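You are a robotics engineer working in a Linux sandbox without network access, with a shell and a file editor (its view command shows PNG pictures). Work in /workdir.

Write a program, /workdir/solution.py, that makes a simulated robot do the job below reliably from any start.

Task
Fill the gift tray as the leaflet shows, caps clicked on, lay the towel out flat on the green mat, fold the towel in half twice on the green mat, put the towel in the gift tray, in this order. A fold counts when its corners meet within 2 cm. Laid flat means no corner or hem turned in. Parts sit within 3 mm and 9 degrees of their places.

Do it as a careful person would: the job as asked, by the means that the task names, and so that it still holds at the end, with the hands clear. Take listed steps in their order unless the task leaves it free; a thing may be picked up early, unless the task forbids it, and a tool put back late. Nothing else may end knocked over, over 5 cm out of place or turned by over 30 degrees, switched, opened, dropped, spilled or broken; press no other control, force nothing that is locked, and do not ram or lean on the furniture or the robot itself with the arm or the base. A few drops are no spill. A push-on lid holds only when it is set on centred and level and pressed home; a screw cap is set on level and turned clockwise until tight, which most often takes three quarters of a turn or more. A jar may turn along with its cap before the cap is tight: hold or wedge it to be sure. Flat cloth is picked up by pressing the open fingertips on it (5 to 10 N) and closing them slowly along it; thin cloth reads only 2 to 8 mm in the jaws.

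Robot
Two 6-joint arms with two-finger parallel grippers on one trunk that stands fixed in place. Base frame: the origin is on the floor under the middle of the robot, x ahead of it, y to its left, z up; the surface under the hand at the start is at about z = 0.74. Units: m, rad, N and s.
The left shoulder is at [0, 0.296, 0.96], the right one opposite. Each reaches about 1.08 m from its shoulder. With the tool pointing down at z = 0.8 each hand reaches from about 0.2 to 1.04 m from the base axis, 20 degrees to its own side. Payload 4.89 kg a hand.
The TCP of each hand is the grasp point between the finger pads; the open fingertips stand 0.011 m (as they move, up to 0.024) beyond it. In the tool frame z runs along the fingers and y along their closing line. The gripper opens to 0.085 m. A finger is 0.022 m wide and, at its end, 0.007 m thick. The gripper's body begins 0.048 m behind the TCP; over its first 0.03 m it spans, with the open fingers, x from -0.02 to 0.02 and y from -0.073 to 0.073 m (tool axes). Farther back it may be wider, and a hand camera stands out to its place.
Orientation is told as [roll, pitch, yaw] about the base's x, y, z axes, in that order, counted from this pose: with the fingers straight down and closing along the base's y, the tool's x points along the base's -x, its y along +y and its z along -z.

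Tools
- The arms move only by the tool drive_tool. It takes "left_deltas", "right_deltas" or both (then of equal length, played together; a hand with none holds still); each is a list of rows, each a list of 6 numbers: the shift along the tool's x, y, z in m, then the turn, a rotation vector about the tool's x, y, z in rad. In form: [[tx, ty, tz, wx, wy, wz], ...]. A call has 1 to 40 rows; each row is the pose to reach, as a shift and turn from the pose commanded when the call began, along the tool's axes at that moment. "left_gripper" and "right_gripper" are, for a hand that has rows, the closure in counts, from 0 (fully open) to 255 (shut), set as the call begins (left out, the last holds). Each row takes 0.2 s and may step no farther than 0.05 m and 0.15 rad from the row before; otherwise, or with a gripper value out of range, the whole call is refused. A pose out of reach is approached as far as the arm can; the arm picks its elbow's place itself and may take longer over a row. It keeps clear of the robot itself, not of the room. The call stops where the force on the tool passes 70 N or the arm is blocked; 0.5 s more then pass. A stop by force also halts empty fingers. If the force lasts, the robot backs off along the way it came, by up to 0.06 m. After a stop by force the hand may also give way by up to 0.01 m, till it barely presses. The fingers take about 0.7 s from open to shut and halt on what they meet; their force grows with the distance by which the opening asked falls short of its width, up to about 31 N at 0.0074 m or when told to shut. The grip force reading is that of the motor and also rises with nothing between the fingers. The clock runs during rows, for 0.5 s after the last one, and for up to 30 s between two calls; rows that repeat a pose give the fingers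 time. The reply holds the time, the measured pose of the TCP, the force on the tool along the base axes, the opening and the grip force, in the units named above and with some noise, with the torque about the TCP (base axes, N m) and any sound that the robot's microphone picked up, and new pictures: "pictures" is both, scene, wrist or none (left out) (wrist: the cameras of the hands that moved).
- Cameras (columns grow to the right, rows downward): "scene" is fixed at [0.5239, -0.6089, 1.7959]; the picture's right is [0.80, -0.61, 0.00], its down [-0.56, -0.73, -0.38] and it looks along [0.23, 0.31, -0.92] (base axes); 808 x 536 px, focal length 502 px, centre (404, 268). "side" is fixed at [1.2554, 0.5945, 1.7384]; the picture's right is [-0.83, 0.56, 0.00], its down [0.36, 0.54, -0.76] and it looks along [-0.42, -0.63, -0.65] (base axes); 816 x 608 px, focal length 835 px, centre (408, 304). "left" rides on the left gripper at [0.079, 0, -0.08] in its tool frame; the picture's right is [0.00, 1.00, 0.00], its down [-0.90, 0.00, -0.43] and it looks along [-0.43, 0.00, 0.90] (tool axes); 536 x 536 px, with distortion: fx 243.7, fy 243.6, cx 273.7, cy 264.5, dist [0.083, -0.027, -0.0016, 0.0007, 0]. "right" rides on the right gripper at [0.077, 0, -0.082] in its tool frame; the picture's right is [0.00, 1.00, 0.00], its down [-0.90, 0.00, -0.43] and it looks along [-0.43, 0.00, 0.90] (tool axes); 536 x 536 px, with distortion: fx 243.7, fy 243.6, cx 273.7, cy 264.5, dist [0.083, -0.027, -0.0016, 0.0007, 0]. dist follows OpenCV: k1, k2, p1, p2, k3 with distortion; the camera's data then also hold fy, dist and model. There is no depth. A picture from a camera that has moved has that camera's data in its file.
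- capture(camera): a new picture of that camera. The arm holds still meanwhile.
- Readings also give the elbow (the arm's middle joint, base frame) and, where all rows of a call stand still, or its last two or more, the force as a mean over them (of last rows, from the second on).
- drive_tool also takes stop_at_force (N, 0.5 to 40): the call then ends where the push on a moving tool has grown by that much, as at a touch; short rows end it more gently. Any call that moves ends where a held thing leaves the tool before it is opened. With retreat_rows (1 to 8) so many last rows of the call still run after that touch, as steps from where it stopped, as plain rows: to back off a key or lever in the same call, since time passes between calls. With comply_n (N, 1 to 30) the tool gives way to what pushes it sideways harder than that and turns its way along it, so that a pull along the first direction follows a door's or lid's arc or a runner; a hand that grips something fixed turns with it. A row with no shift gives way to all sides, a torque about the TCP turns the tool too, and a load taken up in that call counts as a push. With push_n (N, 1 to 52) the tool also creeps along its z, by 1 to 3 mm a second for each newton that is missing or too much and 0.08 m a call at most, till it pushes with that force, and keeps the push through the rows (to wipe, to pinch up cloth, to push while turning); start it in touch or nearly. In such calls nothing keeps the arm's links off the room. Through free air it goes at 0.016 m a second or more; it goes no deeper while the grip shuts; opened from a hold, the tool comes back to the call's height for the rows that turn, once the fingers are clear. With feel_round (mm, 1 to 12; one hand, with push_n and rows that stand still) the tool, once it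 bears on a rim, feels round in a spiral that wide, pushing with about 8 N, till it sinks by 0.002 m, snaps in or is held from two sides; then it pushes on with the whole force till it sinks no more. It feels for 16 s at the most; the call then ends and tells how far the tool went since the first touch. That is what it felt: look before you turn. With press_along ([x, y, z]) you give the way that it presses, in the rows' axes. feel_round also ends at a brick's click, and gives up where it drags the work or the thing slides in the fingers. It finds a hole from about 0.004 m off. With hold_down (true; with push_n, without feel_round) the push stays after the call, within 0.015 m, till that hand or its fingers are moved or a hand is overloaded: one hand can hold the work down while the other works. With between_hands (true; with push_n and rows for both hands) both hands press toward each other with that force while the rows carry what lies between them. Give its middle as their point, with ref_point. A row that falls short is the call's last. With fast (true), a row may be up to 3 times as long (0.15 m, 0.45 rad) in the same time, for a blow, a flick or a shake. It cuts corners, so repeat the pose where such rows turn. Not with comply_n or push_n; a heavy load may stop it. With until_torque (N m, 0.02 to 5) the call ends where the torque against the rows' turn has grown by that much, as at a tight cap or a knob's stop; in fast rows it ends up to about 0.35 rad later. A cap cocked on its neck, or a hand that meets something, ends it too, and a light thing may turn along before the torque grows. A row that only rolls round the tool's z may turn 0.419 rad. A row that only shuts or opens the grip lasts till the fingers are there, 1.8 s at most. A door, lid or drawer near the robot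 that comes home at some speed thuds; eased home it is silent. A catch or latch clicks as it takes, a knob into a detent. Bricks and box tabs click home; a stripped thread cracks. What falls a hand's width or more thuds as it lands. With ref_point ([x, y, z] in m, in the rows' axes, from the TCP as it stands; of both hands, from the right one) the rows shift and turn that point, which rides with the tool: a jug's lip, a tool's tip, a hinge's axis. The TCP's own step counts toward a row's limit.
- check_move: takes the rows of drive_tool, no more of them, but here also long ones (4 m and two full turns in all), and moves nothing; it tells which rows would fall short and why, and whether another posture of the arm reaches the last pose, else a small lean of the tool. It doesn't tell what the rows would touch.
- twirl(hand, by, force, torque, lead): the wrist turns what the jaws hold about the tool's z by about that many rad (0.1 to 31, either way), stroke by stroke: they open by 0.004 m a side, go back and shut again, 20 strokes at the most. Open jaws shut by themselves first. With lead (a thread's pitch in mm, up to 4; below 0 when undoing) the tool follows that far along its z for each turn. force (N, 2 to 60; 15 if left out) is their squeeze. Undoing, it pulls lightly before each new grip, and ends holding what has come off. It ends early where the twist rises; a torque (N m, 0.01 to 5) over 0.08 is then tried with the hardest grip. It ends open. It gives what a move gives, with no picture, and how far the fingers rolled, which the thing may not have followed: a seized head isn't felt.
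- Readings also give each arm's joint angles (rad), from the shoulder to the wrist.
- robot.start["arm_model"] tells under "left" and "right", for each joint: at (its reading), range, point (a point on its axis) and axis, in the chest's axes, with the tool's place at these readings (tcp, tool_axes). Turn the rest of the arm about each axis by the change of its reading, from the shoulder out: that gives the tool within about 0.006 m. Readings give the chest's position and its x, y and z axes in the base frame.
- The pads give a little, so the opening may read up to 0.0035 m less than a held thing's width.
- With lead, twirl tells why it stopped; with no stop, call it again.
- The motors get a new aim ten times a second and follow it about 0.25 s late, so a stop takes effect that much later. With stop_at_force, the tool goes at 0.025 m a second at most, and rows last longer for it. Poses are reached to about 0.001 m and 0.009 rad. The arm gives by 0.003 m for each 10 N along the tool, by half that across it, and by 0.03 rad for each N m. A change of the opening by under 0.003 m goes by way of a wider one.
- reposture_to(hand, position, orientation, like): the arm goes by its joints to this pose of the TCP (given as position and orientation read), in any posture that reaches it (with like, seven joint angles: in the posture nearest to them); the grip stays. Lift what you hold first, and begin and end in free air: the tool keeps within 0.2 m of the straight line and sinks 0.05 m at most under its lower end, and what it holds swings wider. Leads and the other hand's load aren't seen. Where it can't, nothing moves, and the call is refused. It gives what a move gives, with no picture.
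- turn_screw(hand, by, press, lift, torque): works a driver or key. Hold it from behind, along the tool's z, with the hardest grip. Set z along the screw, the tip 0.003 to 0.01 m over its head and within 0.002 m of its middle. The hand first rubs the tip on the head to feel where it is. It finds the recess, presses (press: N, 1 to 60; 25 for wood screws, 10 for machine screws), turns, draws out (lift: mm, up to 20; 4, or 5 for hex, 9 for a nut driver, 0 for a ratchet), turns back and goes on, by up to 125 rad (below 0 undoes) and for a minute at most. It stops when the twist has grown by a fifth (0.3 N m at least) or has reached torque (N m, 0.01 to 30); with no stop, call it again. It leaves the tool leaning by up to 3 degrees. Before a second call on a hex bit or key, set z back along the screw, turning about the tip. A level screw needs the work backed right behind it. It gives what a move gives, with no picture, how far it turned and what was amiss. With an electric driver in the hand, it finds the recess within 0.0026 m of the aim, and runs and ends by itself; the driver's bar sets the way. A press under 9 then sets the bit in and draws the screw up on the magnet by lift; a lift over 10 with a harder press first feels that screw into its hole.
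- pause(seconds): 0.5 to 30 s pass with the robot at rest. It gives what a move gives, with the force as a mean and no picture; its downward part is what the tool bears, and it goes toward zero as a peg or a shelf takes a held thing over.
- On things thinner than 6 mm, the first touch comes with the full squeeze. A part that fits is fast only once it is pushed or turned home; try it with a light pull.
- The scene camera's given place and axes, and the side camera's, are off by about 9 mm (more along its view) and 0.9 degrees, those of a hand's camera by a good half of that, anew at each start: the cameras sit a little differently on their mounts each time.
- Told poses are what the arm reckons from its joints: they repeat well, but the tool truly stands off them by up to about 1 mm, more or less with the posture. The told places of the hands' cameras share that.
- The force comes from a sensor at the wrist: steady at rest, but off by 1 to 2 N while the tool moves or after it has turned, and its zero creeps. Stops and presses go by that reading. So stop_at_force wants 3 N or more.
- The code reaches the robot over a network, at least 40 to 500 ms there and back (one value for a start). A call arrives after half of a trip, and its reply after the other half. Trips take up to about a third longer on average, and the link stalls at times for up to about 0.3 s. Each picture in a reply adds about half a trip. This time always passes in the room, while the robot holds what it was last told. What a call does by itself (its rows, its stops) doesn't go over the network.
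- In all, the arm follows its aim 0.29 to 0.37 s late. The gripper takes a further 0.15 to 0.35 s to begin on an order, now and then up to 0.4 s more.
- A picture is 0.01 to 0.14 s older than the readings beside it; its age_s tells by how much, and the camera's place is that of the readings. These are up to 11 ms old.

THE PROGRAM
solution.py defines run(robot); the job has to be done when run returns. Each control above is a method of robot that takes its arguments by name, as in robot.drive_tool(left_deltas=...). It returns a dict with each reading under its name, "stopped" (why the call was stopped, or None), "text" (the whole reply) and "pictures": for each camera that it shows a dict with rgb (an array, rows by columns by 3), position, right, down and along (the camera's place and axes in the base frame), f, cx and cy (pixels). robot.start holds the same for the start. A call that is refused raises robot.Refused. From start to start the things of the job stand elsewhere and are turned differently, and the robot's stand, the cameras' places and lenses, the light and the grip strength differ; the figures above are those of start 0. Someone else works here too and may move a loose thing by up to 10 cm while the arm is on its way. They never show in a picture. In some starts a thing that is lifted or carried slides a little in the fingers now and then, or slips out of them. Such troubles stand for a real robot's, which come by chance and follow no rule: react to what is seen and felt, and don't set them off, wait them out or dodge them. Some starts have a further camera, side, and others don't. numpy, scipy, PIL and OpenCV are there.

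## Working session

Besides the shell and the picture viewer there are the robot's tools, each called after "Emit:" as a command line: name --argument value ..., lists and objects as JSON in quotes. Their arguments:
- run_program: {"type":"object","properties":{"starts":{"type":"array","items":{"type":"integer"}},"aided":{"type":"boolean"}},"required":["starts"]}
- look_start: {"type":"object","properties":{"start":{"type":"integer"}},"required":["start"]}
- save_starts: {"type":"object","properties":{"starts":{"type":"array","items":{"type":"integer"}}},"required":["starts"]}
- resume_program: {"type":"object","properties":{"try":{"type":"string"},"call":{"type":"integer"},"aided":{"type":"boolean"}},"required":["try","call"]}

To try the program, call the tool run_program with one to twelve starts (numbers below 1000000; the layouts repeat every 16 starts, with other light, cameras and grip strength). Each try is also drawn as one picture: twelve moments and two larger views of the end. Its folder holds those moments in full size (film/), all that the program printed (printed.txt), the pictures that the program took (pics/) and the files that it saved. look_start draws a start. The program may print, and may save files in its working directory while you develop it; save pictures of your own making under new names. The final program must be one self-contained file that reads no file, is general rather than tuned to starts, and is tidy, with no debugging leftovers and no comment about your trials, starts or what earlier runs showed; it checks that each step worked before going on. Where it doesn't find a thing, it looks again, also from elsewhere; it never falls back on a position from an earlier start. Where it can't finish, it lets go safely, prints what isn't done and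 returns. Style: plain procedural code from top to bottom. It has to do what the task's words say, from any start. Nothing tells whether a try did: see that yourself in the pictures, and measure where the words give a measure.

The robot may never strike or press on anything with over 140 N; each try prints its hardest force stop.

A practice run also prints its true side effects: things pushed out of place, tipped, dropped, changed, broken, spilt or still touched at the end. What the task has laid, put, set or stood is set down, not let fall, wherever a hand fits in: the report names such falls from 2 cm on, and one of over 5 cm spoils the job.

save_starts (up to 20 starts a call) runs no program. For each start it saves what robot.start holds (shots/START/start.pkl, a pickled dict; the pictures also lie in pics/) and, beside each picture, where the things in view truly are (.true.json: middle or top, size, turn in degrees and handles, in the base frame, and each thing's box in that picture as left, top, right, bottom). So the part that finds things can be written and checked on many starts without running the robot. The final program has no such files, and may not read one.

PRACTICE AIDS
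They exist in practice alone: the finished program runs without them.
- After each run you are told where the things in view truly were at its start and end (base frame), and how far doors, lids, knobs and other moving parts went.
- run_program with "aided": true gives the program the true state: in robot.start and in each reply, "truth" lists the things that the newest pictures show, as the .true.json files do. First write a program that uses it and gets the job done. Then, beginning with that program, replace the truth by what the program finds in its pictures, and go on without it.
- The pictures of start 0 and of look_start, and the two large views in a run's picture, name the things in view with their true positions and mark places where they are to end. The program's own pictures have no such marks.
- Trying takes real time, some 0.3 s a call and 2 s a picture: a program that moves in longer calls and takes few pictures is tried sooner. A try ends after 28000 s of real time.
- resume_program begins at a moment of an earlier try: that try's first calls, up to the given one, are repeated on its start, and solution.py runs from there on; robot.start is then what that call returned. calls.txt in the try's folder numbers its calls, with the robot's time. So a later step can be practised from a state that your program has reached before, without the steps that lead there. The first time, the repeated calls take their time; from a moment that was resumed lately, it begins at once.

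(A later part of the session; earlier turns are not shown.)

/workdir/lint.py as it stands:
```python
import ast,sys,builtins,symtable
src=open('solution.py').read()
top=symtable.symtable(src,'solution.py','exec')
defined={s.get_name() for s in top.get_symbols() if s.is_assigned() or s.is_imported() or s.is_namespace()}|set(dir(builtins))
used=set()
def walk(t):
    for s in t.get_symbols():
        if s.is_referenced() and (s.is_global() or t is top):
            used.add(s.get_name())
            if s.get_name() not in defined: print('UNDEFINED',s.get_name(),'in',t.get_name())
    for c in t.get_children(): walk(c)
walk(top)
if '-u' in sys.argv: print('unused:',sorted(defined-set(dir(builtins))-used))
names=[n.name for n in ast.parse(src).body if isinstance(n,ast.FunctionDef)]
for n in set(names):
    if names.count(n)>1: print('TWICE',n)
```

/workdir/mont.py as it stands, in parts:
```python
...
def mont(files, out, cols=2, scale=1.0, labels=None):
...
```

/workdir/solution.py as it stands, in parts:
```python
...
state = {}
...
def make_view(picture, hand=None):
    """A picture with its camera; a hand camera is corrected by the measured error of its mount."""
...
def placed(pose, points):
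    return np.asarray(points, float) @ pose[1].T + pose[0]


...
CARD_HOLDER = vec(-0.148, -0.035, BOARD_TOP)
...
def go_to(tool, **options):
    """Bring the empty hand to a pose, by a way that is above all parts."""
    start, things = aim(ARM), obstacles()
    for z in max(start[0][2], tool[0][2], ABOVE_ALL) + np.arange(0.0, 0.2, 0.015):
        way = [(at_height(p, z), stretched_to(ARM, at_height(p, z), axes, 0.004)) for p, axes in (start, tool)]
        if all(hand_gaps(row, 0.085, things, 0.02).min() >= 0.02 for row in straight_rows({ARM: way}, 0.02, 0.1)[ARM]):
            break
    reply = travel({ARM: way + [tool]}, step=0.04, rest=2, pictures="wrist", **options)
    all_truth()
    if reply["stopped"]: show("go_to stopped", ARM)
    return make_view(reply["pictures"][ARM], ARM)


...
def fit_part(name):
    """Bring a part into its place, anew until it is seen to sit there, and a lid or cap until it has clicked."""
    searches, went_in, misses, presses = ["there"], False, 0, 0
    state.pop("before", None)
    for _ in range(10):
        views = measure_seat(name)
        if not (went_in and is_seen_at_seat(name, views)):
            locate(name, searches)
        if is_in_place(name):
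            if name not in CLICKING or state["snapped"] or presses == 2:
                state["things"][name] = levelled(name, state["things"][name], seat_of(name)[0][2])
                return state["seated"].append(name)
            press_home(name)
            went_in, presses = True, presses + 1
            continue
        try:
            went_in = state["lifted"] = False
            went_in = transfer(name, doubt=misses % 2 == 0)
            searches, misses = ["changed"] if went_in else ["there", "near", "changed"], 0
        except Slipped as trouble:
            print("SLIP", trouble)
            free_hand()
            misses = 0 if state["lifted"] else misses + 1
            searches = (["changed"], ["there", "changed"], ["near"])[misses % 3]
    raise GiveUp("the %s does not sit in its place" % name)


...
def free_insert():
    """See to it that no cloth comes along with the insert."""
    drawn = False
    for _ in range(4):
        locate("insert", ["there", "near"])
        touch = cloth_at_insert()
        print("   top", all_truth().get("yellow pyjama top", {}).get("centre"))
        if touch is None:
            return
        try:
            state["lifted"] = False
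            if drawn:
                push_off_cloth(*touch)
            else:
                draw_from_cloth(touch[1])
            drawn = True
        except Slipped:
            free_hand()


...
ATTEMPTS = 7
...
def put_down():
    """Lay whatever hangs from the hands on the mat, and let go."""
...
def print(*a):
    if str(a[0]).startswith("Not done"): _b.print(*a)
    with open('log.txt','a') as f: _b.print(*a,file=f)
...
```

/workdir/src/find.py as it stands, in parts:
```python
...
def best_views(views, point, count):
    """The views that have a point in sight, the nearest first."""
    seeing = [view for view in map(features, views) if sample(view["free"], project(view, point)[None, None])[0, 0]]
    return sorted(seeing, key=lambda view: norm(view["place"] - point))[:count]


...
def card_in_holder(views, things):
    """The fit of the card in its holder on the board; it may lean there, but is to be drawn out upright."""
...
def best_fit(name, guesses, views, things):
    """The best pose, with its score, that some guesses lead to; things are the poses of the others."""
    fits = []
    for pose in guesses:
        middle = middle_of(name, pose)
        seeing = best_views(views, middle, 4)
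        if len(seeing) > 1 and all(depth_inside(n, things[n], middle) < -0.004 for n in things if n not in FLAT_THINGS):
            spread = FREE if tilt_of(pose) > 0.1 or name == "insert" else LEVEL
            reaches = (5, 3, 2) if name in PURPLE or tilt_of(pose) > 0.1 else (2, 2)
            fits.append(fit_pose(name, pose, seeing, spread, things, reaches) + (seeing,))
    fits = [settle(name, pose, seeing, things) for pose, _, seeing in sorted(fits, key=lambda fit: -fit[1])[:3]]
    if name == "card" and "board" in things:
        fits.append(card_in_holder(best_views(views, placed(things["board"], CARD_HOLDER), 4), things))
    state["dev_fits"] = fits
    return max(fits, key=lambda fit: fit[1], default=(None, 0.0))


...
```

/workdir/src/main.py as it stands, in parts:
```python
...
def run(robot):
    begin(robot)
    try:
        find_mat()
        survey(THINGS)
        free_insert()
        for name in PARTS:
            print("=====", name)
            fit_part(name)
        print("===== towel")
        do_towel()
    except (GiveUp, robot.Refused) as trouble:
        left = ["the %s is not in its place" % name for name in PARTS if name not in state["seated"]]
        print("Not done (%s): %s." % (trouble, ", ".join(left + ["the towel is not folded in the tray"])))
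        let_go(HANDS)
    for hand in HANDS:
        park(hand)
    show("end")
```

```bash
cd /workdir && python - <<'EOF'
p='/workdir/src/find.py'; s=open(p).read()
a='''        fits.append(card_in_holder(best_views(views, placed(things["board"], CARD_HOLDER), 4), things))
'''
b='''        pose, score = card_in_holder(best_views(views, placed(things["board"], CARD_HOLDER), 4), things)
        fits.append((pose, score + 0.15 * (score > 0.45)))
'''
assert a in s
open(p,'w').write(s.replace(a,b))
EOF
sed -n 60,95p src/camera.py
cat > strip.py <<'EOF'
import ast,re
HEAD='''"""Fill the gift tray as the leaflet shows, then lay the towel flat, fold it twice and put it in the tray.

The hand cameras are first measured on the green mat. Each part is then found by fitting its shape to pictures,
put in its place and looked at again. The towel is opened out with both hands and folded at the table's edges.
"""
'''
src=HEAD+''.join(open('/workdir/src/%s.py'%n).read() for n in 'motion camera shapes find grasp fill towel main'.split())
def dev(node):
    if isinstance(node,ast.Expr) and isinstance(node.value,ast.Call) and isinstance(node.value.func,ast.Name):
        n=node.value.func.id
        if n=='print': return 'Not done' not in ast.unparse(node)
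        return n in('show','keep','all_truth') or n.startswith('dev_')
    if isinstance(node,ast.Assign): return 'dev_fits' in ast.unparse(node.targets[0]) or 'truth' in ast.unparse(node)
    if isinstance(node,ast.If): return all(dev(b) for b in node.body) and not node.orelse
    return False
gone=set(); kept=set()
def walk(node):
    for c in ast.iter_child_nodes(node):
        if isinstance(c,ast.stmt) and dev(c): gone.update(range(c.lineno,c.end_lineno+1))
        else:
            if isinstance(c,ast.stmt): kept.add(c.lineno)
            walk(c)
walk(ast.parse(src))
assert not gone&kept,gone&kept
lines=[l for i,l in enumerate(src.split('\n'),1) if i not in gone]
out='\n'.join(lines).replace('except Slipped as trouble:','except Slipped:')
out=out.replace('''        except Slipped:
    put_down()''','''        except Slipped:
            continue
    put_down()''')
ast.parse(out)
open('/workdir/solution.py','w').write(out)
EOF
python strip.py && python lint.py -u && grep -n "print\|truth\|dev_\|keep(\|show(\|;" solution.py | grep -v '"""' ; python -m pyflakes solution.py 2>&1 | head; wc solution.py
```

```text
def look(camera):
    reply = state["robot"].capture(camera=camera)
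    state["reply"]["truth"] = reply.get("truth")
    return make_view(reply["pictures"][camera], camera if camera in HANDS else None)


def look_from(hand, point, axes, **options):
    reply = move(hand, point, axes, rest=2, pictures="wrist", **options)
    return make_view(reply["pictures"][hand], hand)


def viewpoint(hand, target, distance, yaw, lean=0.0):
    """A tool pose whose camera has the target in the part of its picture that the fingers leave free."""
    across = heading(arm_posture(hand, target, hand_axes())[0] + math.pi / 2)
    for tilt in np.arange(0.0, 0.7, 0.03):
        axes = turn(-across * tilt) @ hand_axes(yaw, lean)
        point = target - axes @ (unit([-0.1, 0.0, 1.0]) * distance + CAMERA_PLACE)
        if arm_posture(hand, point, axes)[1] > 0.025:
            break
    return point, axes


def gripper_boxes(width):
    """The gripper as boxes (lowest corner, highest corner) in tool axes, for a given opening."""
    inner, tip = width / 2, tip_length(width)
    knuckle = 0.06 + 0.013 * width / 0.085
    boxes = [((-0.02, -0.04, -0.08), (0.02, 0.04, -0.048)), ((-0.04, -0.04, -0.15), (0.04, 0.04, -0.072))]
    finger = [((-0.011, inner, tip - 0.038), (0.011, inner + 0.0075, tip)),
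              ((-0.008, inner, tip - 0.038), (0.008, inner + 0.014, tip - 0.02)),
              ((-0.014, inner, tip - 0.054), (0.014, inner + 0.031, tip - 0.038)),
              ((-0.02, min(inner, 0.02), -0.08), (0.02, (inner + 0.031 + knuckle) / 2, tip - 0.05)),
              ((-0.014, 0.02, -0.1), (0.014, knuckle, -0.048))]
    for low, high in finger:
        boxes += [(low, high), ((low[0], -high[1], low[2]), (high[0], -low[1], high[2]))]
    return [(np.array(low), np.array(high)) for low, high in boxes]
unused: ['run']
480:# ---------------------------------------------------------------- shapes; a pose is a pair (point, axes)
959:def print_contrast(pose, views):
973:        return max((pose, flipped), key=lambda p: print_contrast(p, views))
2116:        print("Not done (%s): %s." % (trouble, ", ".join(left + ["the towel is not folded in the tray"])))
python3.13: No module named pyflakes
  2119  12847 103110 solution.py
```

```bash
cd /workdir && python - <<'EOF'
p='/workdir/src/main.py'; s=open(p).read()
s=s.replace('except (GiveUp, robot.Refused) as trouble:','except Exception as trouble:')
open(p,'w').write(s)
p='/workdir/strip.py'; s=open(p).read()
s=s.replace("ast.parse(out)","""out=out.replace('for attempt in range(ATTEMPTS)','for _ in range(ATTEMPTS)')
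out=out.replace('''    reply = state["robot"].capture(camera=camera)
    return make_view(reply["pictures"][camera],''','''    return make_view(state["robot"].capture(camera=camera)["pictures"][camera],''')
ast.parse(out)""")
open(p,'w').write(s)
EOF
python strip.py && python lint.py -u && tail -45 solution.py && cp solution.py clean_v1.py
```

```text
unused: ['run']
    points = see_towel("right", on_mat(-0.03, -0.15), 0.48)[0]
    if (points.mean(axis=0) - on_mat(0, 0))[1] < -0.17:
        pinch("right", at_height(points.mean(axis=0), TABLE + 0.04), state["mat"][1] + math.pi / 2)
        carry_cloth({"right": [(at_height(fingertip("right"), TABLE + 0.45), state["mat"][1] + math.pi / 2)]})
        put_down()


def do_towel():
    """Lay flat, fold twice and put in the tray, anew from the beginning when a step fails."""
    goal = placed(state["things"]["tray"], (-0.032, 0, TRAY_FLOOR))
    near = find_table_edge("right", on_mat(-MAT_SIZE[0] / 2, -0.02), -heading(state["mat"][1]))
    left = find_table_edge("left", on_mat(0, MAT_SIZE[1] / 2), heading(state["mat"][1] + math.pi / 2))
    for attempt in range(ROUNDS):
        try:
            if attempt:
                put_down()
                fetch_to_mat()
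            tips = lay_flat()
            return put_in_tray(fold_across(fold_lengthwise(tips, near), left), near, goal)
        except Slipped:
            continue
    put_down()
    raise GiveUp("the towel does not lie neatly folded in the tray")


# ---------------------------------------------------------------- the job

PARTS = ("insert", "tin", "bottle", "lid", "cap", "case", "card")


def run(robot):
    begin(robot)
    try:
        find_mat()
        survey(THINGS)
        free_insert()
        for name in PARTS:
            fit_part(name)
        do_towel()
    except Exception as trouble:
        left = ["the %s is not in its place" % name for name in PARTS if name not in state["seated"]]
        print("Not done (%s): %s." % (trouble, ", ".join(left + ["the towel is not folded in the tray"])))
        let_go(HANDS)
    for hand in HANDS:
        park(hand)
```

Emit:
run_program --starts '[48,49,50,51,52,53,54,55,56,57,58,59]' --aided false

```text
start 48: the program ran to its end; ended at 933 s after 274 calls; force stops 0; side effects: none; picture: runs/056_start48/film.png
truly, at the start (base frame, m): cork insert middle [0.847, -0.646, 0.767], turned 107.0 degrees; mist bottle middle [0.756, -0.546, 0.791], turned 159.0 degrees; balm tin middle [0.651, -0.702, 0.756], turned 46.0 degrees; gift case middle [1.01, -0.596, 0.749], turned -92.0 degrees; gift card middle [0.654, -0.639, 0.777], turned -176.0 degrees; mist cap middle [0.584, -0.561, 0.751], turned -78.0 degrees; balm lid middle [0.684, -0.562, 0.757], turned 59.0 degrees; towel middle [0.761, -0.026, 0.76], its own corners [[0.688, -0.082, 0.77], [0.635, -0.018, 0.743], [0.684, -0.01, 0.757], [0.85, -0.112, 0.75]], 28% lying open; green mat top [0.775, -0.04, 0.74], turned 90.0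 degrees; gift tray top [0.753, -0.395, 0.746], turned -90.0 degrees
truly, at the end (base frame, m): cork insert middle [0.928, -0.402, 0.762], turned -92.0 degrees; mist bottle middle [0.926, -0.465, 0.796], turned 114.0 degrees; balm tin middle [0.928, -0.415, 0.782], turned 119.0 degrees; gift case middle [0.93, -0.362, 0.78], turned -92.0 degrees; gift card middle [0.932, -0.326, 0.786], turned -92.0 degrees; mist cap middle [0.926, -0.465, 0.83], turned -59.0 degrees; balm lid middle [0.928, -0.415, 0.798], turned 78.0 degrees; towel middle [0.75, -0.398, 0.76], its own corners [[0.643, -0.453, 0.761], [0.655, -0.459, 0.77], [0.647, -0.456, 0.749], [0.643, -0.455, 0.755]], 27% lying open; green mat top [0.775, -0.04, 0.74], turned 90.0 degrees; gift tray top [0.76, -0.398, 0.746], turned -91.0 degrees

start 49: the program ran to its end; ended at 1070 s after 317 calls; force stops 0; side effects: none; picture: runs/056_start49/film.png
truly, at the start (base frame, m): cork insert middle [0.854, -0.766, 0.764], turned 122.0 degrees; mist bottle middle [0.686, -0.744, 0.78], turned -60.0 degrees; balm tin middle [0.899, -0.581, 0.767], turned 97.0 degrees; gift case middle [0.995, -0.568, 0.749], turned -15.0 degrees; gift card middle [0.637, -0.685, 0.777], turned -180.0 degrees; mist cap middle [0.591, -0.591, 0.751], turned -101.0 degrees; balm lid middle [0.83, -0.616, 0.757], turned -142.0 degrees; towel middle [0.741, -0.078, 0.76], its own corners [[0.652, -0.103, 0.772], [0.629, -0.022, 0.743], [0.679, -0.021, 0.751], [0.788, -0.197, 0.755]], 28% lying open; green mat top [0.775, -0.09, 0.74], turned 90.0 degrees; gift tray top [0.753, -0.445, 0.746], turned -90.0 degrees; gift board middle [0.785, -0.65, 0.75], turned -180.0 degrees; gift tray middle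 [0.785, -0.445, 0.752], turned -90.0 degrees
truly, at the end (base frame, m): cork insert middle [0.923, -0.443, 0.762], turned -90.0 degrees; mist bottle middle [0.923, -0.504, 0.796], turned -82.0 degrees; balm tin middle [0.923, -0.455, 0.782], turned 144.0 degrees; gift case middle [0.922, -0.403, 0.78], turned -90.0 degrees; gift card middle [0.922, -0.367, 0.786], turned -90.0 degrees; mist cap middle [0.923, -0.504, 0.83], turned -110.0 degrees; balm lid middle [0.923, -0.455, 0.798], turned -178.0 degrees; towel middle [0.746, -0.447, 0.759], its own corners [[0.637, -0.505, 0.762], [0.65, -0.508, 0.77], [0.645, -0.505, 0.749], [0.64, -0.504, 0.755]], 26% lying open; green mat top [0.775, -0.09, 0.74], turned 90.0 degrees; gift tray top [0.755, -0.444, 0.746], turned -90.0 degrees

start 50: the program ran to its end; ended at 865 s after 254 calls; force stops 0; side effects: none; picture: runs/056_start50/film.png
truly, at the start (base frame, m): cork insert middle [0.85, -0.686, 0.767], turned -180.0 degrees; mist bottle middle [0.678, -0.644, 0.791], turned -76.0 degrees; balm tin middle [0.79, -0.623, 0.767], turned 26.0 degrees; gift case middle [0.97, -0.621, 0.755], turned 176.0 degrees; gift card middle [0.637, -0.685, 0.777], turned -180.0 degrees; mist cap middle [0.613, -0.74, 0.751], turned 151.0 degrees; balm lid middle [0.728, -0.783, 0.746], turned 163.0 degrees; towel middle [0.742, -0.054, 0.761], its own corners [[0.653, -0.069, 0.771], [0.639, 0.015, 0.743], [0.703, 0.036, 0.782], [0.768, -0.171, 0.752]], 26% lying open; green mat top [0.775, -0.09, 0.74], turned 90.0 degrees; gift tray top [0.753, -0.445, 0.746], turned -90.0 degrees
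truly, at the end (base frame, m): cork insert middle [0.923, -0.446, 0.762], turned -90.0 degrees; mist bottle middle [0.924, -0.509, 0.796], turned -111.0 degrees; balm tin middle [0.924, -0.459, 0.782], turned 32.0 degrees; gift case middle [0.924, -0.407, 0.78], turned -90.0 degrees; gift card middle [0.923, -0.371, 0.786], turned -90.0 degrees; mist cap middle [0.924, -0.509, 0.83], turned -108.0 degrees; balm lid middle [0.924, -0.459, 0.798], turned 160.0 degrees; towel middle [0.748, -0.449, 0.759], its own corners [[0.641, -0.511, 0.762], [0.652, -0.516, 0.77], [0.647, -0.507, 0.749], [0.641, -0.506, 0.756]], 27% lying open; green mat top [0.775, -0.09, 0.74], turned 90.0 degrees; gift tray top [0.754, -0.445, 0.746], turned -90.0 degrees

start 51: the program ran to its end; ended at 978 s after 301 calls; force stops 0; side effects: none; picture: runs/056_start51/film.png
truly, at the start (base frame, m): cork insert middle [0.807, -0.712, 0.767], turned -178.0 degrees; mist bottle middle [0.599, -0.689, 0.78], turned -178.0 degrees; balm tin middle [0.794, -0.605, 0.767], turned -1.0 degrees; gift case middle [0.953, -0.647, 0.76], turned 152.0 degrees; gift card middle [0.637, -0.685, 0.777], turned -180.0 degrees; mist cap middle [0.631, -0.764, 0.751], turned 67.0 degrees; balm lid middle [0.771, -0.827, 0.746], turned -163.0 degrees; towel middle [0.765, -0.078, 0.76], its own corners [[0.669, -0.087, 0.769], [0.657, -0.01, 0.743], [0.71, -0.02, 0.754], [0.807, -0.193, 0.744]], 28% lying open; green mat top [0.775, -0.09, 0.74], turned 90.0 degrees; gift tray top [0.753, -0.445, 0.746], turned -90.0 degrees
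truly, at the end (base frame, m): cork insert middle [0.911, -0.446, 0.762], turned -82.0 degrees; mist bottle middle [0.92, -0.508, 0.796], turned 136.0 degrees; balm tin middle [0.913, -0.457, 0.782], turned 15.0 degrees; gift case middle [0.906, -0.406, 0.78], turned -82.0 degrees; gift card middle [0.907, -0.37, 0.793], turned -81.0 degrees; mist cap middle [0.92, -0.508, 0.83], turned 110.0 degrees; balm lid middle [0.913, -0.457, 0.798], turned -157.0 degrees; towel middle [0.736, -0.472, 0.76], its own corners [[0.627, -0.523, 0.76], [0.639, -0.535, 0.768], [0.633, -0.528, 0.749], [0.627, -0.524, 0.752]], 26% lying open; green mat top [0.775, -0.09, 0.74], turned 90.0 degrees; gift tray top [0.744, -0.464, 0.746], turned -83.0 degrees

start 52: the program ran to its end; ended at 899 s after 267 calls; force stops 0; side effects: none; picture: runs/056_start52/film.png
truly, at the start (base frame, m): cork insert middle [0.773, -0.73, 0.756], turned -167.0 degrees; mist bottle middle [1.022, -0.528, 0.78], turned 139.0 degrees; balm tin middle [1.025, -0.635, 0.756], turned 166.0 degrees; gift case middle [0.95, -0.643, 0.76], turned 103.0 degrees; gift card middle [0.687, -0.635, 0.777], turned -180.0 degrees; mist cap middle [0.633, -0.587, 0.753], turned -98.0 degrees; balm lid middle [0.82, -0.616, 0.757], turned 121.0 degrees; towel middle [0.832, 0.036, 0.761], its own corners [[0.734, -0.079, 0.744], [0.711, 0.072, 0.743], [0.769, 0.104, 0.781], [0.9, -0.063, 0.743]], 29% lying open; green mat top [0.825, -0.04, 0.74], turned 90.0 degrees; gift tray top [0.803, -0.395, 0.746], turned -90.0 degrees; gift board middle [0.835, -0.6, 0.75], turned -180.0 degrees
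truly, at the end (base frame, m): cork insert middle [0.971, -0.394, 0.762], turned -90.0 degrees; mist bottle middle [0.97, -0.456, 0.796], turned 91.0 degrees; balm tin middle [0.972, -0.407, 0.782], turned 161.0 degrees; gift case middle [0.971, -0.355, 0.78], turned -90.0 degrees; gift card middle [0.972, -0.318, 0.786], turned -91.0 degrees; mist cap middle [0.97, -0.456, 0.83], turned -165.0 degrees; balm lid middle [0.972, -0.407, 0.798], turned 100.0 degrees; towel middle [0.795, -0.396, 0.759], its own corners [[0.693, -0.452, 0.749], [0.689, -0.452, 0.757], [0.687, -0.451, 0.763], [0.698, -0.462, 0.768]], 26% lying open; green mat top [0.825, -0.04, 0.74], turned 90.0 degrees; gift tray top [0.803, -0.395, 0.746], turned -90.0 degrees

start 53: the program ran to its end; ended at 873 s after 283 calls; force stops 0; side effects: none; picture: runs/056_start53/film.png
truly, at the start (base frame, m): cork insert middle [0.9, -0.686, 0.767], turned -180.0 degrees; mist bottle middle [0.725, -0.69, 0.791], turned -33.0 degrees; balm tin middle [0.855, -0.754, 0.756], turned 28.0 degrees; gift case middle [1.038, -0.652, 0.749], turned 125.0 degrees; gift card middle [0.687, -0.685, 0.777], turned -180.0 degrees; mist cap middle [0.772, -0.621, 0.762], turned -159.0 degrees; balm lid middle [0.833, -0.587, 0.757], turned 171.0 degrees; towel middle [0.845, -0.15, 0.761], its own corners [[0.759, -0.184, 0.771], [0.726, -0.11, 0.743], [0.779, -0.092, 0.772], [0.89, -0.255, 0.751]], 27% lying open; green mat top [0.825, -0.09, 0.74], turned 90.0 degrees; gift tray top [0.803, -0.445, 0.746], turned -90.0 degrees; gift tray middle [0.835, -0.445, 0.752], turned -90.0 degrees; gift board middle [0.835, -0.65, 0.75], turned -180.0 degrees
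truly, at the end (base frame, m): cork insert middle [0.972, -0.444, 0.762], turned -90.0 degrees; mist bottle middle [0.973, -0.506, 0.796], turned -67.0 degrees; balm tin middle [0.973, -0.456, 0.782], turned 89.0 degrees; gift case middle [0.971, -0.404, 0.78], turned -90.0 degrees; gift card middle [0.971, -0.367, 0.786], turned -89.0 degrees; mist cap middle [0.973, -0.506, 0.83], turned -164.0 degrees; balm lid middle [0.973, -0.456, 0.798], turned 176.0 degrees; towel middle [0.799, -0.448, 0.759], its own corners [[0.692, -0.501, 0.761], [0.702, -0.508, 0.77], [0.693, -0.504, 0.749], [0.692, -0.503, 0.755]], 26% lying open; green mat top [0.825, -0.09, 0.74], turned 90.0 degrees; gift tray top [0.803, -0.445, 0.746], turned -90.0 degrees

start 54: the program ran to its end; ended at 857 s after 258 calls; force stops 0; side effects: none; picture: runs/056_start54/film.png
truly, at the start (base frame, m): cork insert middle [0.85, -0.686, 0.767], turned -180.0 degrees; mist bottle middle [0.716, -0.767, 0.78], turned -76.0 degrees; balm tin middle [0.895, -0.754, 0.756], turned 126.0 degrees; gift case middle [0.643, -0.621, 0.76], turned -21.0 degrees; gift card middle [0.637, -0.685, 0.777], turned -180.0 degrees; mist cap middle [0.992, -0.598, 0.751], turned 141.0 degrees; balm lid middle [0.686, -0.719, 0.757], turned 84.0 degrees; towel middle [0.752, -0.051, 0.761], its own corners [[0.66, -0.083, 0.77], [0.633, -0.006, 0.743], [0.69, 0.033, 0.766], [0.804, -0.162, 0.752]], 27% lying open; green mat top [0.775, -0.09, 0.74], turned 90.0 degrees; gift tray top [0.753, -0.445, 0.746], turned -90.0 degrees
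truly, at the end (base frame, m): cork insert middle [0.924, -0.447, 0.762], turned -90.0 degrees; mist bottle middle [0.924, -0.509, 0.796], turned -94.0 degrees; balm tin middle [0.924, -0.459, 0.782], turned -164.0 degrees; gift case middle [0.924, -0.408, 0.78], turned -91.0 degrees; gift card middle [0.925, -0.371, 0.786], turned -90.0 degrees; mist cap middle [0.924, -0.509, 0.83], turned 126.0 degrees; balm lid middle [0.924, -0.459, 0.798], turned 76.0 degrees; towel middle [0.748, -0.447, 0.76], its own corners [[0.642, -0.507, 0.762], [0.653, -0.514, 0.772], [0.646, -0.504, 0.749], [0.641, -0.503, 0.756]], 26% lying open; green mat top [0.775, -0.09, 0.74], turned 90.0 degrees; gift tray top [0.756, -0.445, 0.746], turned -90.0 degrees

start 55: the program ran to its end; ended at 977 s after 283 calls; force stops 0; side effects: none; picture: runs/056_start55/film.png
truly, at the start (base frame, m): cork insert middle [0.895, -0.677, 0.767], turned -1.0 degrees; mist bottle middle [0.594, -0.63, 0.78], turned -131.0 degrees; balm tin middle [0.59, -0.694, 0.756], turned -3.0 degrees; gift case middle [0.827, -0.753, 0.749], turned -89.0 degrees; gift card middle [0.637, -0.685, 0.777], turned -180.0 degrees; mist cap middle [0.924, -0.588, 0.762], turned -155.0 degrees; balm lid middle [0.754, -0.78, 0.746], turned 58.0 degrees; towel middle [0.804, -0.105, 0.76], its own corners [[0.706, -0.102, 0.77], [0.714, -0.018, 0.743], [0.761, -0.036, 0.752], [0.811, -0.228, 0.75]], 27% lying open; green mat top [0.775, -0.09, 0.74], turned 90.0 degrees; gift tray top [0.753, -0.445, 0.746], turned -90.0 degrees; gift tray middle [0.785, -0.445, 0.752], turned -90.0 degrees; gift board middle [0.785, -0.65, 0.75], turned -180.0 degrees
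truly, at the end (base frame, m): cork insert middle [0.919, -0.447, 0.762], turned -90.0 degrees; mist bottle middle [0.919, -0.509, 0.796], turned -154.0 degrees; balm tin middle [0.92, -0.46, 0.782], turned -52.0 degrees; gift case middle [0.919, -0.408, 0.78], turned -90.0 degrees; gift card middle [0.919, -0.371, 0.786], turned -90.0 degrees; mist cap middle [0.919, -0.509, 0.83], turned -128.0 degrees; balm lid middle [0.92, -0.46, 0.798], turned 52.0 degrees; towel middle [0.744, -0.451, 0.76], its own corners [[0.635, -0.504, 0.761], [0.645, -0.512, 0.769], [0.64, -0.505, 0.749], [0.639, -0.505, 0.755]], 26% lying open; green mat top [0.775, -0.09, 0.74], turned 90.0 degrees; gift tray top [0.752, -0.445, 0.746], turned -90.0 degrees

start 56: the program ran to its end; ended at 790 s after 242 calls; force stops 0; side effects: none; picture: runs/056_start56/film.png
truly, at the start (base frame, m): cork insert middle [0.884, -0.691, 0.767], turned 16.0 degrees; mist bottle middle [0.676, -0.675, 0.791], turned -57.0 degrees; balm tin middle [0.75, -0.76, 0.756], turned 64.0 degrees; gift case middle [1.002, -0.601, 0.749], turned 20.0 degrees; gift card middle [0.637, -0.685, 0.777], turned -180.0 degrees; mist cap middle [0.657, -0.581, 0.762], turned 98.0 degrees; balm lid middle [0.735, -0.655, 0.757], turned 29.0 degrees; towel middle [0.779, -0.147, 0.76], its own corners [[0.7, -0.186, 0.771], [0.658, -0.115, 0.743], [0.708, -0.106, 0.753], [0.841, -0.253, 0.752]], 26% lying open; green mat top [0.775, -0.09, 0.74], turned 90.0 degrees; gift tray top [0.753, -0.445, 0.746], turned -90.0 degrees
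truly, at the end (base frame, m): cork insert middle [0.923, -0.446, 0.762], turned -90.0 degrees; mist bottle middle [0.924, -0.508, 0.796], turned -87.0 degrees; balm tin middle [0.923, -0.458, 0.782], turned 123.0 degrees; gift case middle [0.923, -0.405, 0.78], turned -90.0 degrees; gift card middle [0.922, -0.369, 0.786], turned -90.0 degrees; mist cap middle [0.924, -0.508, 0.83], turned 147.0 degrees; balm lid middle [0.923, -0.458, 0.798], turned 8.0 degrees; towel middle [0.745, -0.45, 0.759], its own corners [[0.637, -0.506, 0.761], [0.648, -0.513, 0.772], [0.643, -0.507, 0.749], [0.638, -0.508, 0.755]], 26% lying open; green mat top [0.775, -0.09, 0.74], turned 90.0 degrees; gift tray top [0.753, -0.445, 0.746], turned -90.0 degrees

start 57: the program ran to its end; ended at 955 s after 283 calls; force stops 0; side effects: none; picture: runs/056_start57/film.png
truly, at the start (base frame, m): cork insert middle [0.856, -0.736, 0.762], turned -150.0 degrees; mist bottle middle [0.671, -0.598, 0.791], turned -3.0 degrees; balm tin middle [0.617, -0.568, 0.767], turned 59.0 degrees; gift case middle [0.987, -0.568, 0.749], turned 160.0 degrees; gift card middle [0.637, -0.635, 0.777], turned -180.0 degrees; mist cap middle [0.59, -0.638, 0.753], turned -82.0 degrees; balm lid middle [0.702, -0.754, 0.746], turned 153.0 degrees; towel middle [0.815, -0.017, 0.76], its own corners [[0.709, -0.053, 0.757], [0.699, 0.033, 0.743], [0.747, 0.031, 0.752], [0.891, -0.101, 0.746]], 26% lying open; green mat top [0.775, -0.04, 0.74], turned 90.0 degrees; gift tray top [0.753, -0.395, 0.746], turned -90.0 degrees; gift board middle [0.785, -0.6, 0.75], turned -180.0 degrees; gift tray middle [0.785, -0.395, 0.752], turned -90.0 degrees
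truly, at the end (base frame, m): cork insert middle [0.923, -0.396, 0.762], turned -90.0 degrees; mist bottle middle [0.923, -0.459, 0.796], turned -44.0 degrees; balm tin middle [0.924, -0.409, 0.782], turned 72.0 degrees; gift case middle [0.923, -0.357, 0.78], turned -90.0 degrees; gift card middle [0.923, -0.32, 0.786], turned -90.0 degrees; mist cap middle [0.923, -0.459, 0.83], turned 172.0 degrees; balm lid middle [0.924, -0.409, 0.798], turned 141.0 degrees; towel middle [0.747, -0.402, 0.759], its own corners [[0.643, -0.455, 0.749], [0.642, -0.457, 0.756], [0.638, -0.455, 0.762], [0.649, -0.463, 0.769]], 26% lying open; green mat top [0.775, -0.04, 0.74], turned 90.0 degrees; gift tray top [0.754, -0.395, 0.746], turned -90.0 degrees

start 58: the program ran to its end; ended at 1477 s after 407 calls; force stops 0; side effects: none; picture: runs/056_start58/film.png
truly, at the start (base frame, m): cork insert middle [1.028, -0.635, 0.764], turned 72.0 degrees; mist bottle middle [0.796, -0.668, 0.791], turned 2.0 degrees; balm tin middle [0.875, -0.735, 0.756], turned 180.0 degrees; gift case middle [0.913, -0.553, 0.76], turned 47.0 degrees; gift card middle [0.689, -0.642, 0.777], turned -177.0 degrees; mist cap middle [0.727, -0.725, 0.751], turned -121.0 degrees; balm lid middle [0.747, -0.575, 0.757], turned -92.0 degrees; towel middle [0.851, 0.026, 0.759], its own corners [[0.759, 0.039, 0.769], [0.76, 0.113, 0.743], [0.807, 0.097, 0.753], [0.85, -0.099, 0.75]], 27% lying open; green mat top [0.825, -0.04, 0.74], turned 90.0 degrees; gift tray top [0.803, -0.395, 0.746], turned -90.0 degrees; gift tray middle [0.835, -0.395, 0.752], turned -90.0 degrees; gift board middle [0.836, -0.6, 0.75], turned -177.0 degrees
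truly, at the end (base frame, m): cork insert middle [0.971, -0.395, 0.762], turned -90.0 degrees; mist bottle middle [0.971, -0.458, 0.796], turned 40.0 degrees; balm tin middle [0.971, -0.408, 0.782], turned -177.0 degrees; gift case middle [0.971, -0.355, 0.78], turned -89.0 degrees; gift card middle [0.971, -0.319, 0.786], turned -90.0 degrees; mist cap middle [0.971, -0.458, 0.83], turned -90.0 degrees; balm lid middle [0.971, -0.408, 0.798], turned -127.0 degrees; towel middle [0.793, -0.4, 0.759], its own corners [[0.693, -0.459, 0.749], [0.688, -0.459, 0.756], [0.685, -0.455, 0.762], [0.696, -0.462, 0.767]], 26% lying open; green mat top [0.825, -0.04, 0.74], turned 90.0 degrees; gift tray top [0.803, -0.395, 0.746], turned -90.0 degrees

start 59: the program ran to its end; ended at 1035 s after 312 calls; force stops 0; side effects: none; picture: runs/056_start59/film.png
truly, at the start (base frame, m): cork insert middle [0.909, -0.732, 0.763], turned -82.0 degrees; mist bottle middle [0.769, -0.582, 0.791], turned -145.0 degrees; balm tin middle [0.812, -0.735, 0.756], turned 88.0 degrees; gift case middle [0.916, -0.545, 0.76], turned -49.0 degrees; gift card middle [0.712, -0.65, 0.777], turned -175.0 degrees; mist cap middle [1.043, -0.599, 0.756], turned -27.0 degrees; balm lid middle [0.7, -0.59, 0.757], turned -97.0 degrees; towel middle [0.808, -0.038, 0.761], its own corners [[0.73, -0.099, 0.773], [0.678, -0.036, 0.743], [0.732, -0.021, 0.754], [0.894, -0.12, 0.743]], 29% lying open; green mat top [0.825, -0.04, 0.74], turned 90.0 degrees; gift tray top [0.803, -0.395, 0.746], turned -90.0 degrees
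truly, at the end (base frame, m): cork insert middle [0.973, -0.396, 0.762], turned -90.0 degrees; mist bottle middle [0.973, -0.459, 0.796], turned -116.0 degrees; balm tin middle [0.974, -0.408, 0.782], turned 118.0 degrees; gift case middle [0.973, -0.356, 0.78], turned -90.0 degrees; gift card middle [0.974, -0.321, 0.786], turned -90.0 degrees; mist cap middle [0.973, -0.459, 0.83], turned -42.0 degrees; balm lid middle [0.974, -0.408, 0.798], turned -106.0 degrees; towel middle [0.795, -0.399, 0.759], its own corners [[0.686, -0.455, 0.762], [0.697, -0.459, 0.77], [0.694, -0.455, 0.749], [0.687, -0.454, 0.756]], 27% lying open; green mat top [0.825, -0.04, 0.74], turned 90.0 degrees; gift tray top [0.805, -0.397, 0.746], turned -90.0 degrees
```

```bash
cd /workdir; for s in 48 49 50 51 52 53 54 55 56 57 58 59; do echo "$s: $(cat runs/056_start$s/printed.txt | head -3)"; done; ls runs/056_start51 runs/056_start51/film; ls runs/056_start51/pics | wc -l; head -5 runs/056_start51/calls.txt | cut -c1-300
```

```text
48: 
49: 
50: 
51: 
52: 
53: 
54: 
55: 
56: 
57: 
58: 
59: 
runs/056_start51:
calls.txt
film
film.png
pics
printed.txt
solution.py

runs/056_start51/film:
00_0s.png
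01_31s.png
02_71s.png
03_106s.png
04_157s.png
05_228s.png
06_319s.png
07_443s.png
08_634s.png
09_750s.png
10_877s.png
11_978s.png
264
1 2.9 s drive_tool
2 5.8 s drive_tool
3 6.0 s capture
4 9.7 s drive_tool
5 13.1 s drive_tool
```

View /workdir/runs/056_start51/film.png

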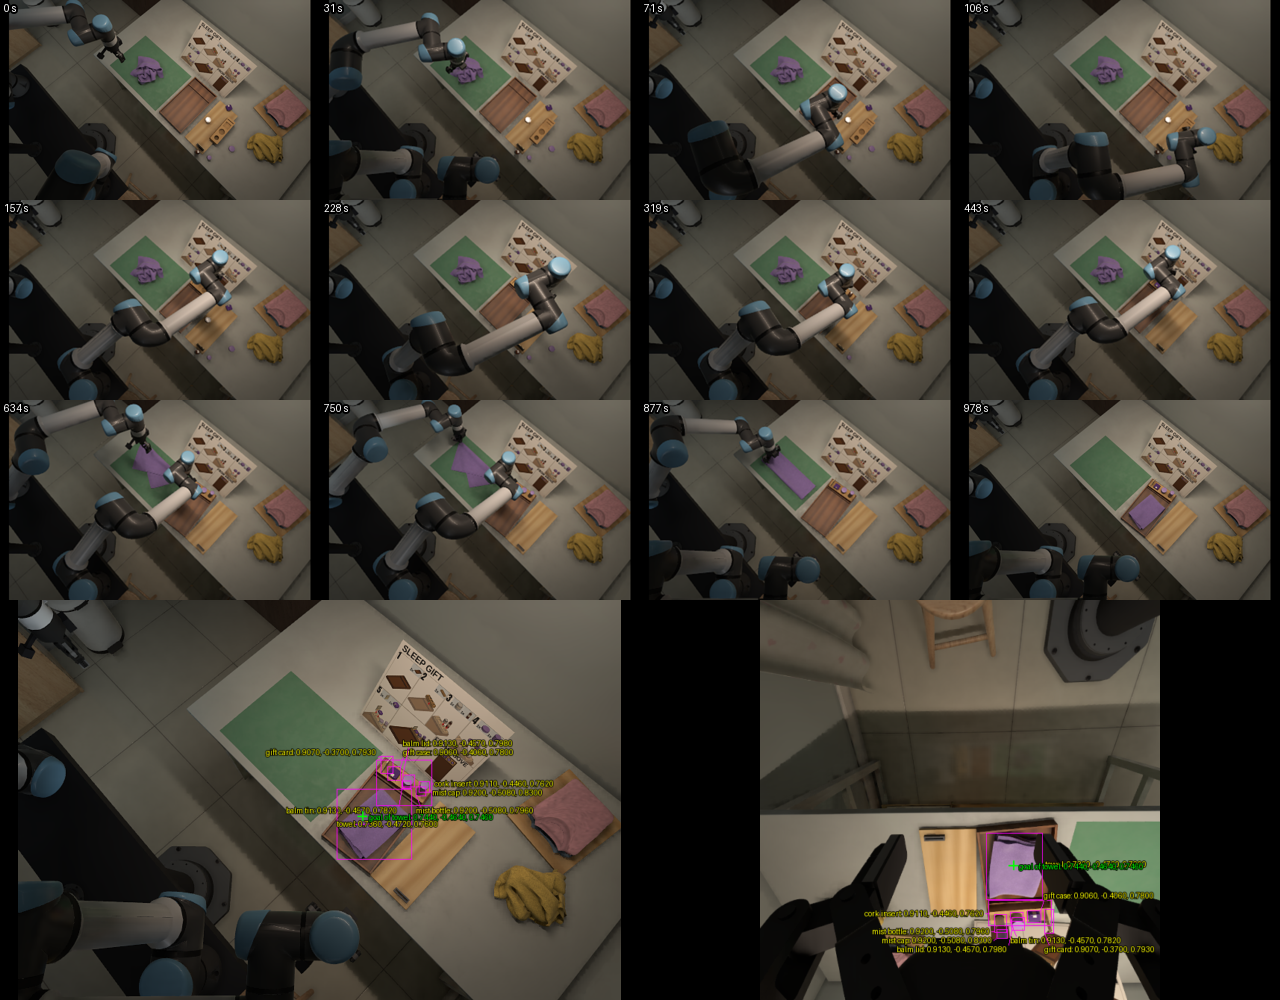

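```bash
cd /workdir && ls runs/056_start51/pics | grep png | tr '\n' ' ' | fold -w 200 | tail -8; sed -n 175,260p runs/056_start51/calls.txt | tr '\n' ';'; cat mont.py
```

```text
right.png 045_right.png 046_right.png 048_right.png 049_right.png 051_right.png 052_right.png 054_right.png 055_right.png 057_right.png 058_right.png 061_right.png 062_right.png 068_right.png 070_righ
t.png 071_right.png 072_right.png 074_right.png 075_right.png 076_right.png 078_right.png 079_right.png 081_right.png 083_right.png 089_right.png 090_right.png 091_right.png 093_right.png 094_right.pn
g 095_right.png 096_right.png 098_right.png 099_right.png 101_right.png 103_right.png 104_right.png 113_right.png 114_right.png 115_right.png 116_right.png 118_right.png 119_right.png 120_right.png 12
1_right.png 123_right.png 125_right.png 126_right.png 128_right.png 134_right.png 135_right.png 137_right.png 138_right.png 139_right.png 140_right.png 141_right.png 143_right.png 144_right.png 146_ri
ght.png 147_right.png 149_right.png 155_right.png 156_right.png 157_right.png 159_right.png 160_right.png 161_right.png 162_right.png 163_right.png 164_right.png 167_right.png 168_right.png 173_right.
png 175_right.png 176_right.png 177_right.png 178_right.png 179_right.png 180_right.png 181_right.png 183_right.png 185_right.png 186_right.png 187_right.png 193_right.png 201_right.png 202_right.png 
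203_right.png 204_left.png 206_right.png 223_right.png 233_left.png 247_right.png 257_right.png 267_right.png 278_left.png 291_right.png 301_right.png 311_right.png 319_right.png 327_left.png 336_righ
t.png 342_right.png 351_right.png 175 585.8 s drive_tool;176 587.3 s drive_tool;177 594.2 s drive_tool;178 600.5 s drive_tool;179 604.4 s drive_tool;180 608.4 s drive_tool;181 610.1 s drive_tool;182 613.6 s drive_tool;183 614.5 s drive_tool;184 616.1 s drive_tool;185 621.2 s drive_tool;186 626.5 s drive_tool;187 628.8 s drive_tool;188 630.3 s drive_tool;189 634.0 s drive_tool;190 636.0 s drive_tool;191 637.6 s drive_tool;192 641.5 s drive_tool;193 642.4 s drive_tool;194 644.0 s drive_tool;195 647.9 s drive_tool;196 649.6 s drive_tool;197 652.4 s drive_tool;198 657.2 s drive_tool;199 659.5 s drive_tool;200 661.0 s drive_tool;201 663.7 s drive_tool;202 666.4 s drive_tool;203 670.2 s drive_tool;204 672.9 s drive_tool;205 675.2 s drive_tool;206 677.9 s drive_tool;207 680.8 s drive_tool;208 683.0 s drive_tool;209 684.5 s drive_tool;210 688.9 s drive_tool;211 691.4 s drive_tool;212 695.3 s drive_tool;213 700.9 s drive_tool;214 702.6 s drive_tool;215 707.9 s drive_tool;216 708.8 s drive_tool;217 710.3 s drive_tool;218 717.2 s drive_tool;219 723.8 s drive_tool;220 727.6 s drive_tool;221 731.2 s drive_tool;222 732.9 s drive_tool;223 737.0 s drive_tool;224 737.9 s drive_tool;225 739.4 s drive_tool;226 744.3 s drive_tool;227 749.6 s drive_tool;228 751.7 s drive_tool;229 753.2 s drive_tool;230 756.9 s drive_tool;231 759.0 s drive_tool;232 760.8 s drive_tool;233 764.0 s drive_tool;234 764.9 s drive_tool;235 766.7 s drive_tool;236 770.6 s drive_tool;237 772.6 s drive_tool;238 775.3 s drive_tool;239 780.0 s drive_tool;240 782.3 s drive_tool;241 783.8 s drive_tool;242 786.5 s drive_tool;243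 789.2 s drive_tool;244 792.8 s drive_tool;245 795.6 s drive_tool;246 798.1 s drive_tool;247 800.9 s drive_tool;248 803.6 s drive_tool;249 805.1 s drive_tool;250 806.6 s drive_tool;251 810.9 s drive_tool;252 813.4 s drive_tool;253 816.9 s drive_tool;254 819.6 s drive_tool;255 822.1 s drive_tool;256 824.8 s drive_tool;257 827.3 s drive_tool;258 828.8 s drive_tool;259 831.1 s drive_tool;260 833.8 s drive_tool;import sys, cv2, numpy as np
def mont(files, out, cols=2, scale=1.0, labels=None):
    ims=[cv2.imread(f) if isinstance(f,str) else f for f in files]
    ims=[cv2.resize(i,None,fx=scale,fy=scale,interpolation=cv2.INTER_AREA if scale<1 else cv2.INTER_CUBIC) for i in ims]
    h=max(i.shape[0] for i in ims); w=max(i.shape[1] for i in ims)
    rows=(len(ims)+cols-1)//cols
    M=np.zeros((rows*h,cols*w,3),np.uint8)
    for k,i in enumerate(ims):
        r,c=divmod(k,cols); M[r*h:r*h+i.shape[0],c*w:c*w+i.shape[1]]=i
        if labels: cv2.putText(M,str(labels[k]),(c*w+4,r*h+18),0,0.6,(0,255,255),2)
    cv2.imwrite(out,M)
if __name__=='__main__':
    mont(sys.argv[4:],sys.argv[1],int(sys.argv[2]),float(sys.argv[3]))
```

```bash
cd /workdir && python - <<'EOF'
from mont import mont
d='runs/056_start51/pics/'
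n=['202_right','203_right','206_right','223_right','233_left','247_right','257_right','267_right','278_left','291_right','301_right','311_right']
mont([d+k+'.png' for k in n],'v/a.png',4,0.85,n)
EOF
```

```text
(no output)
```

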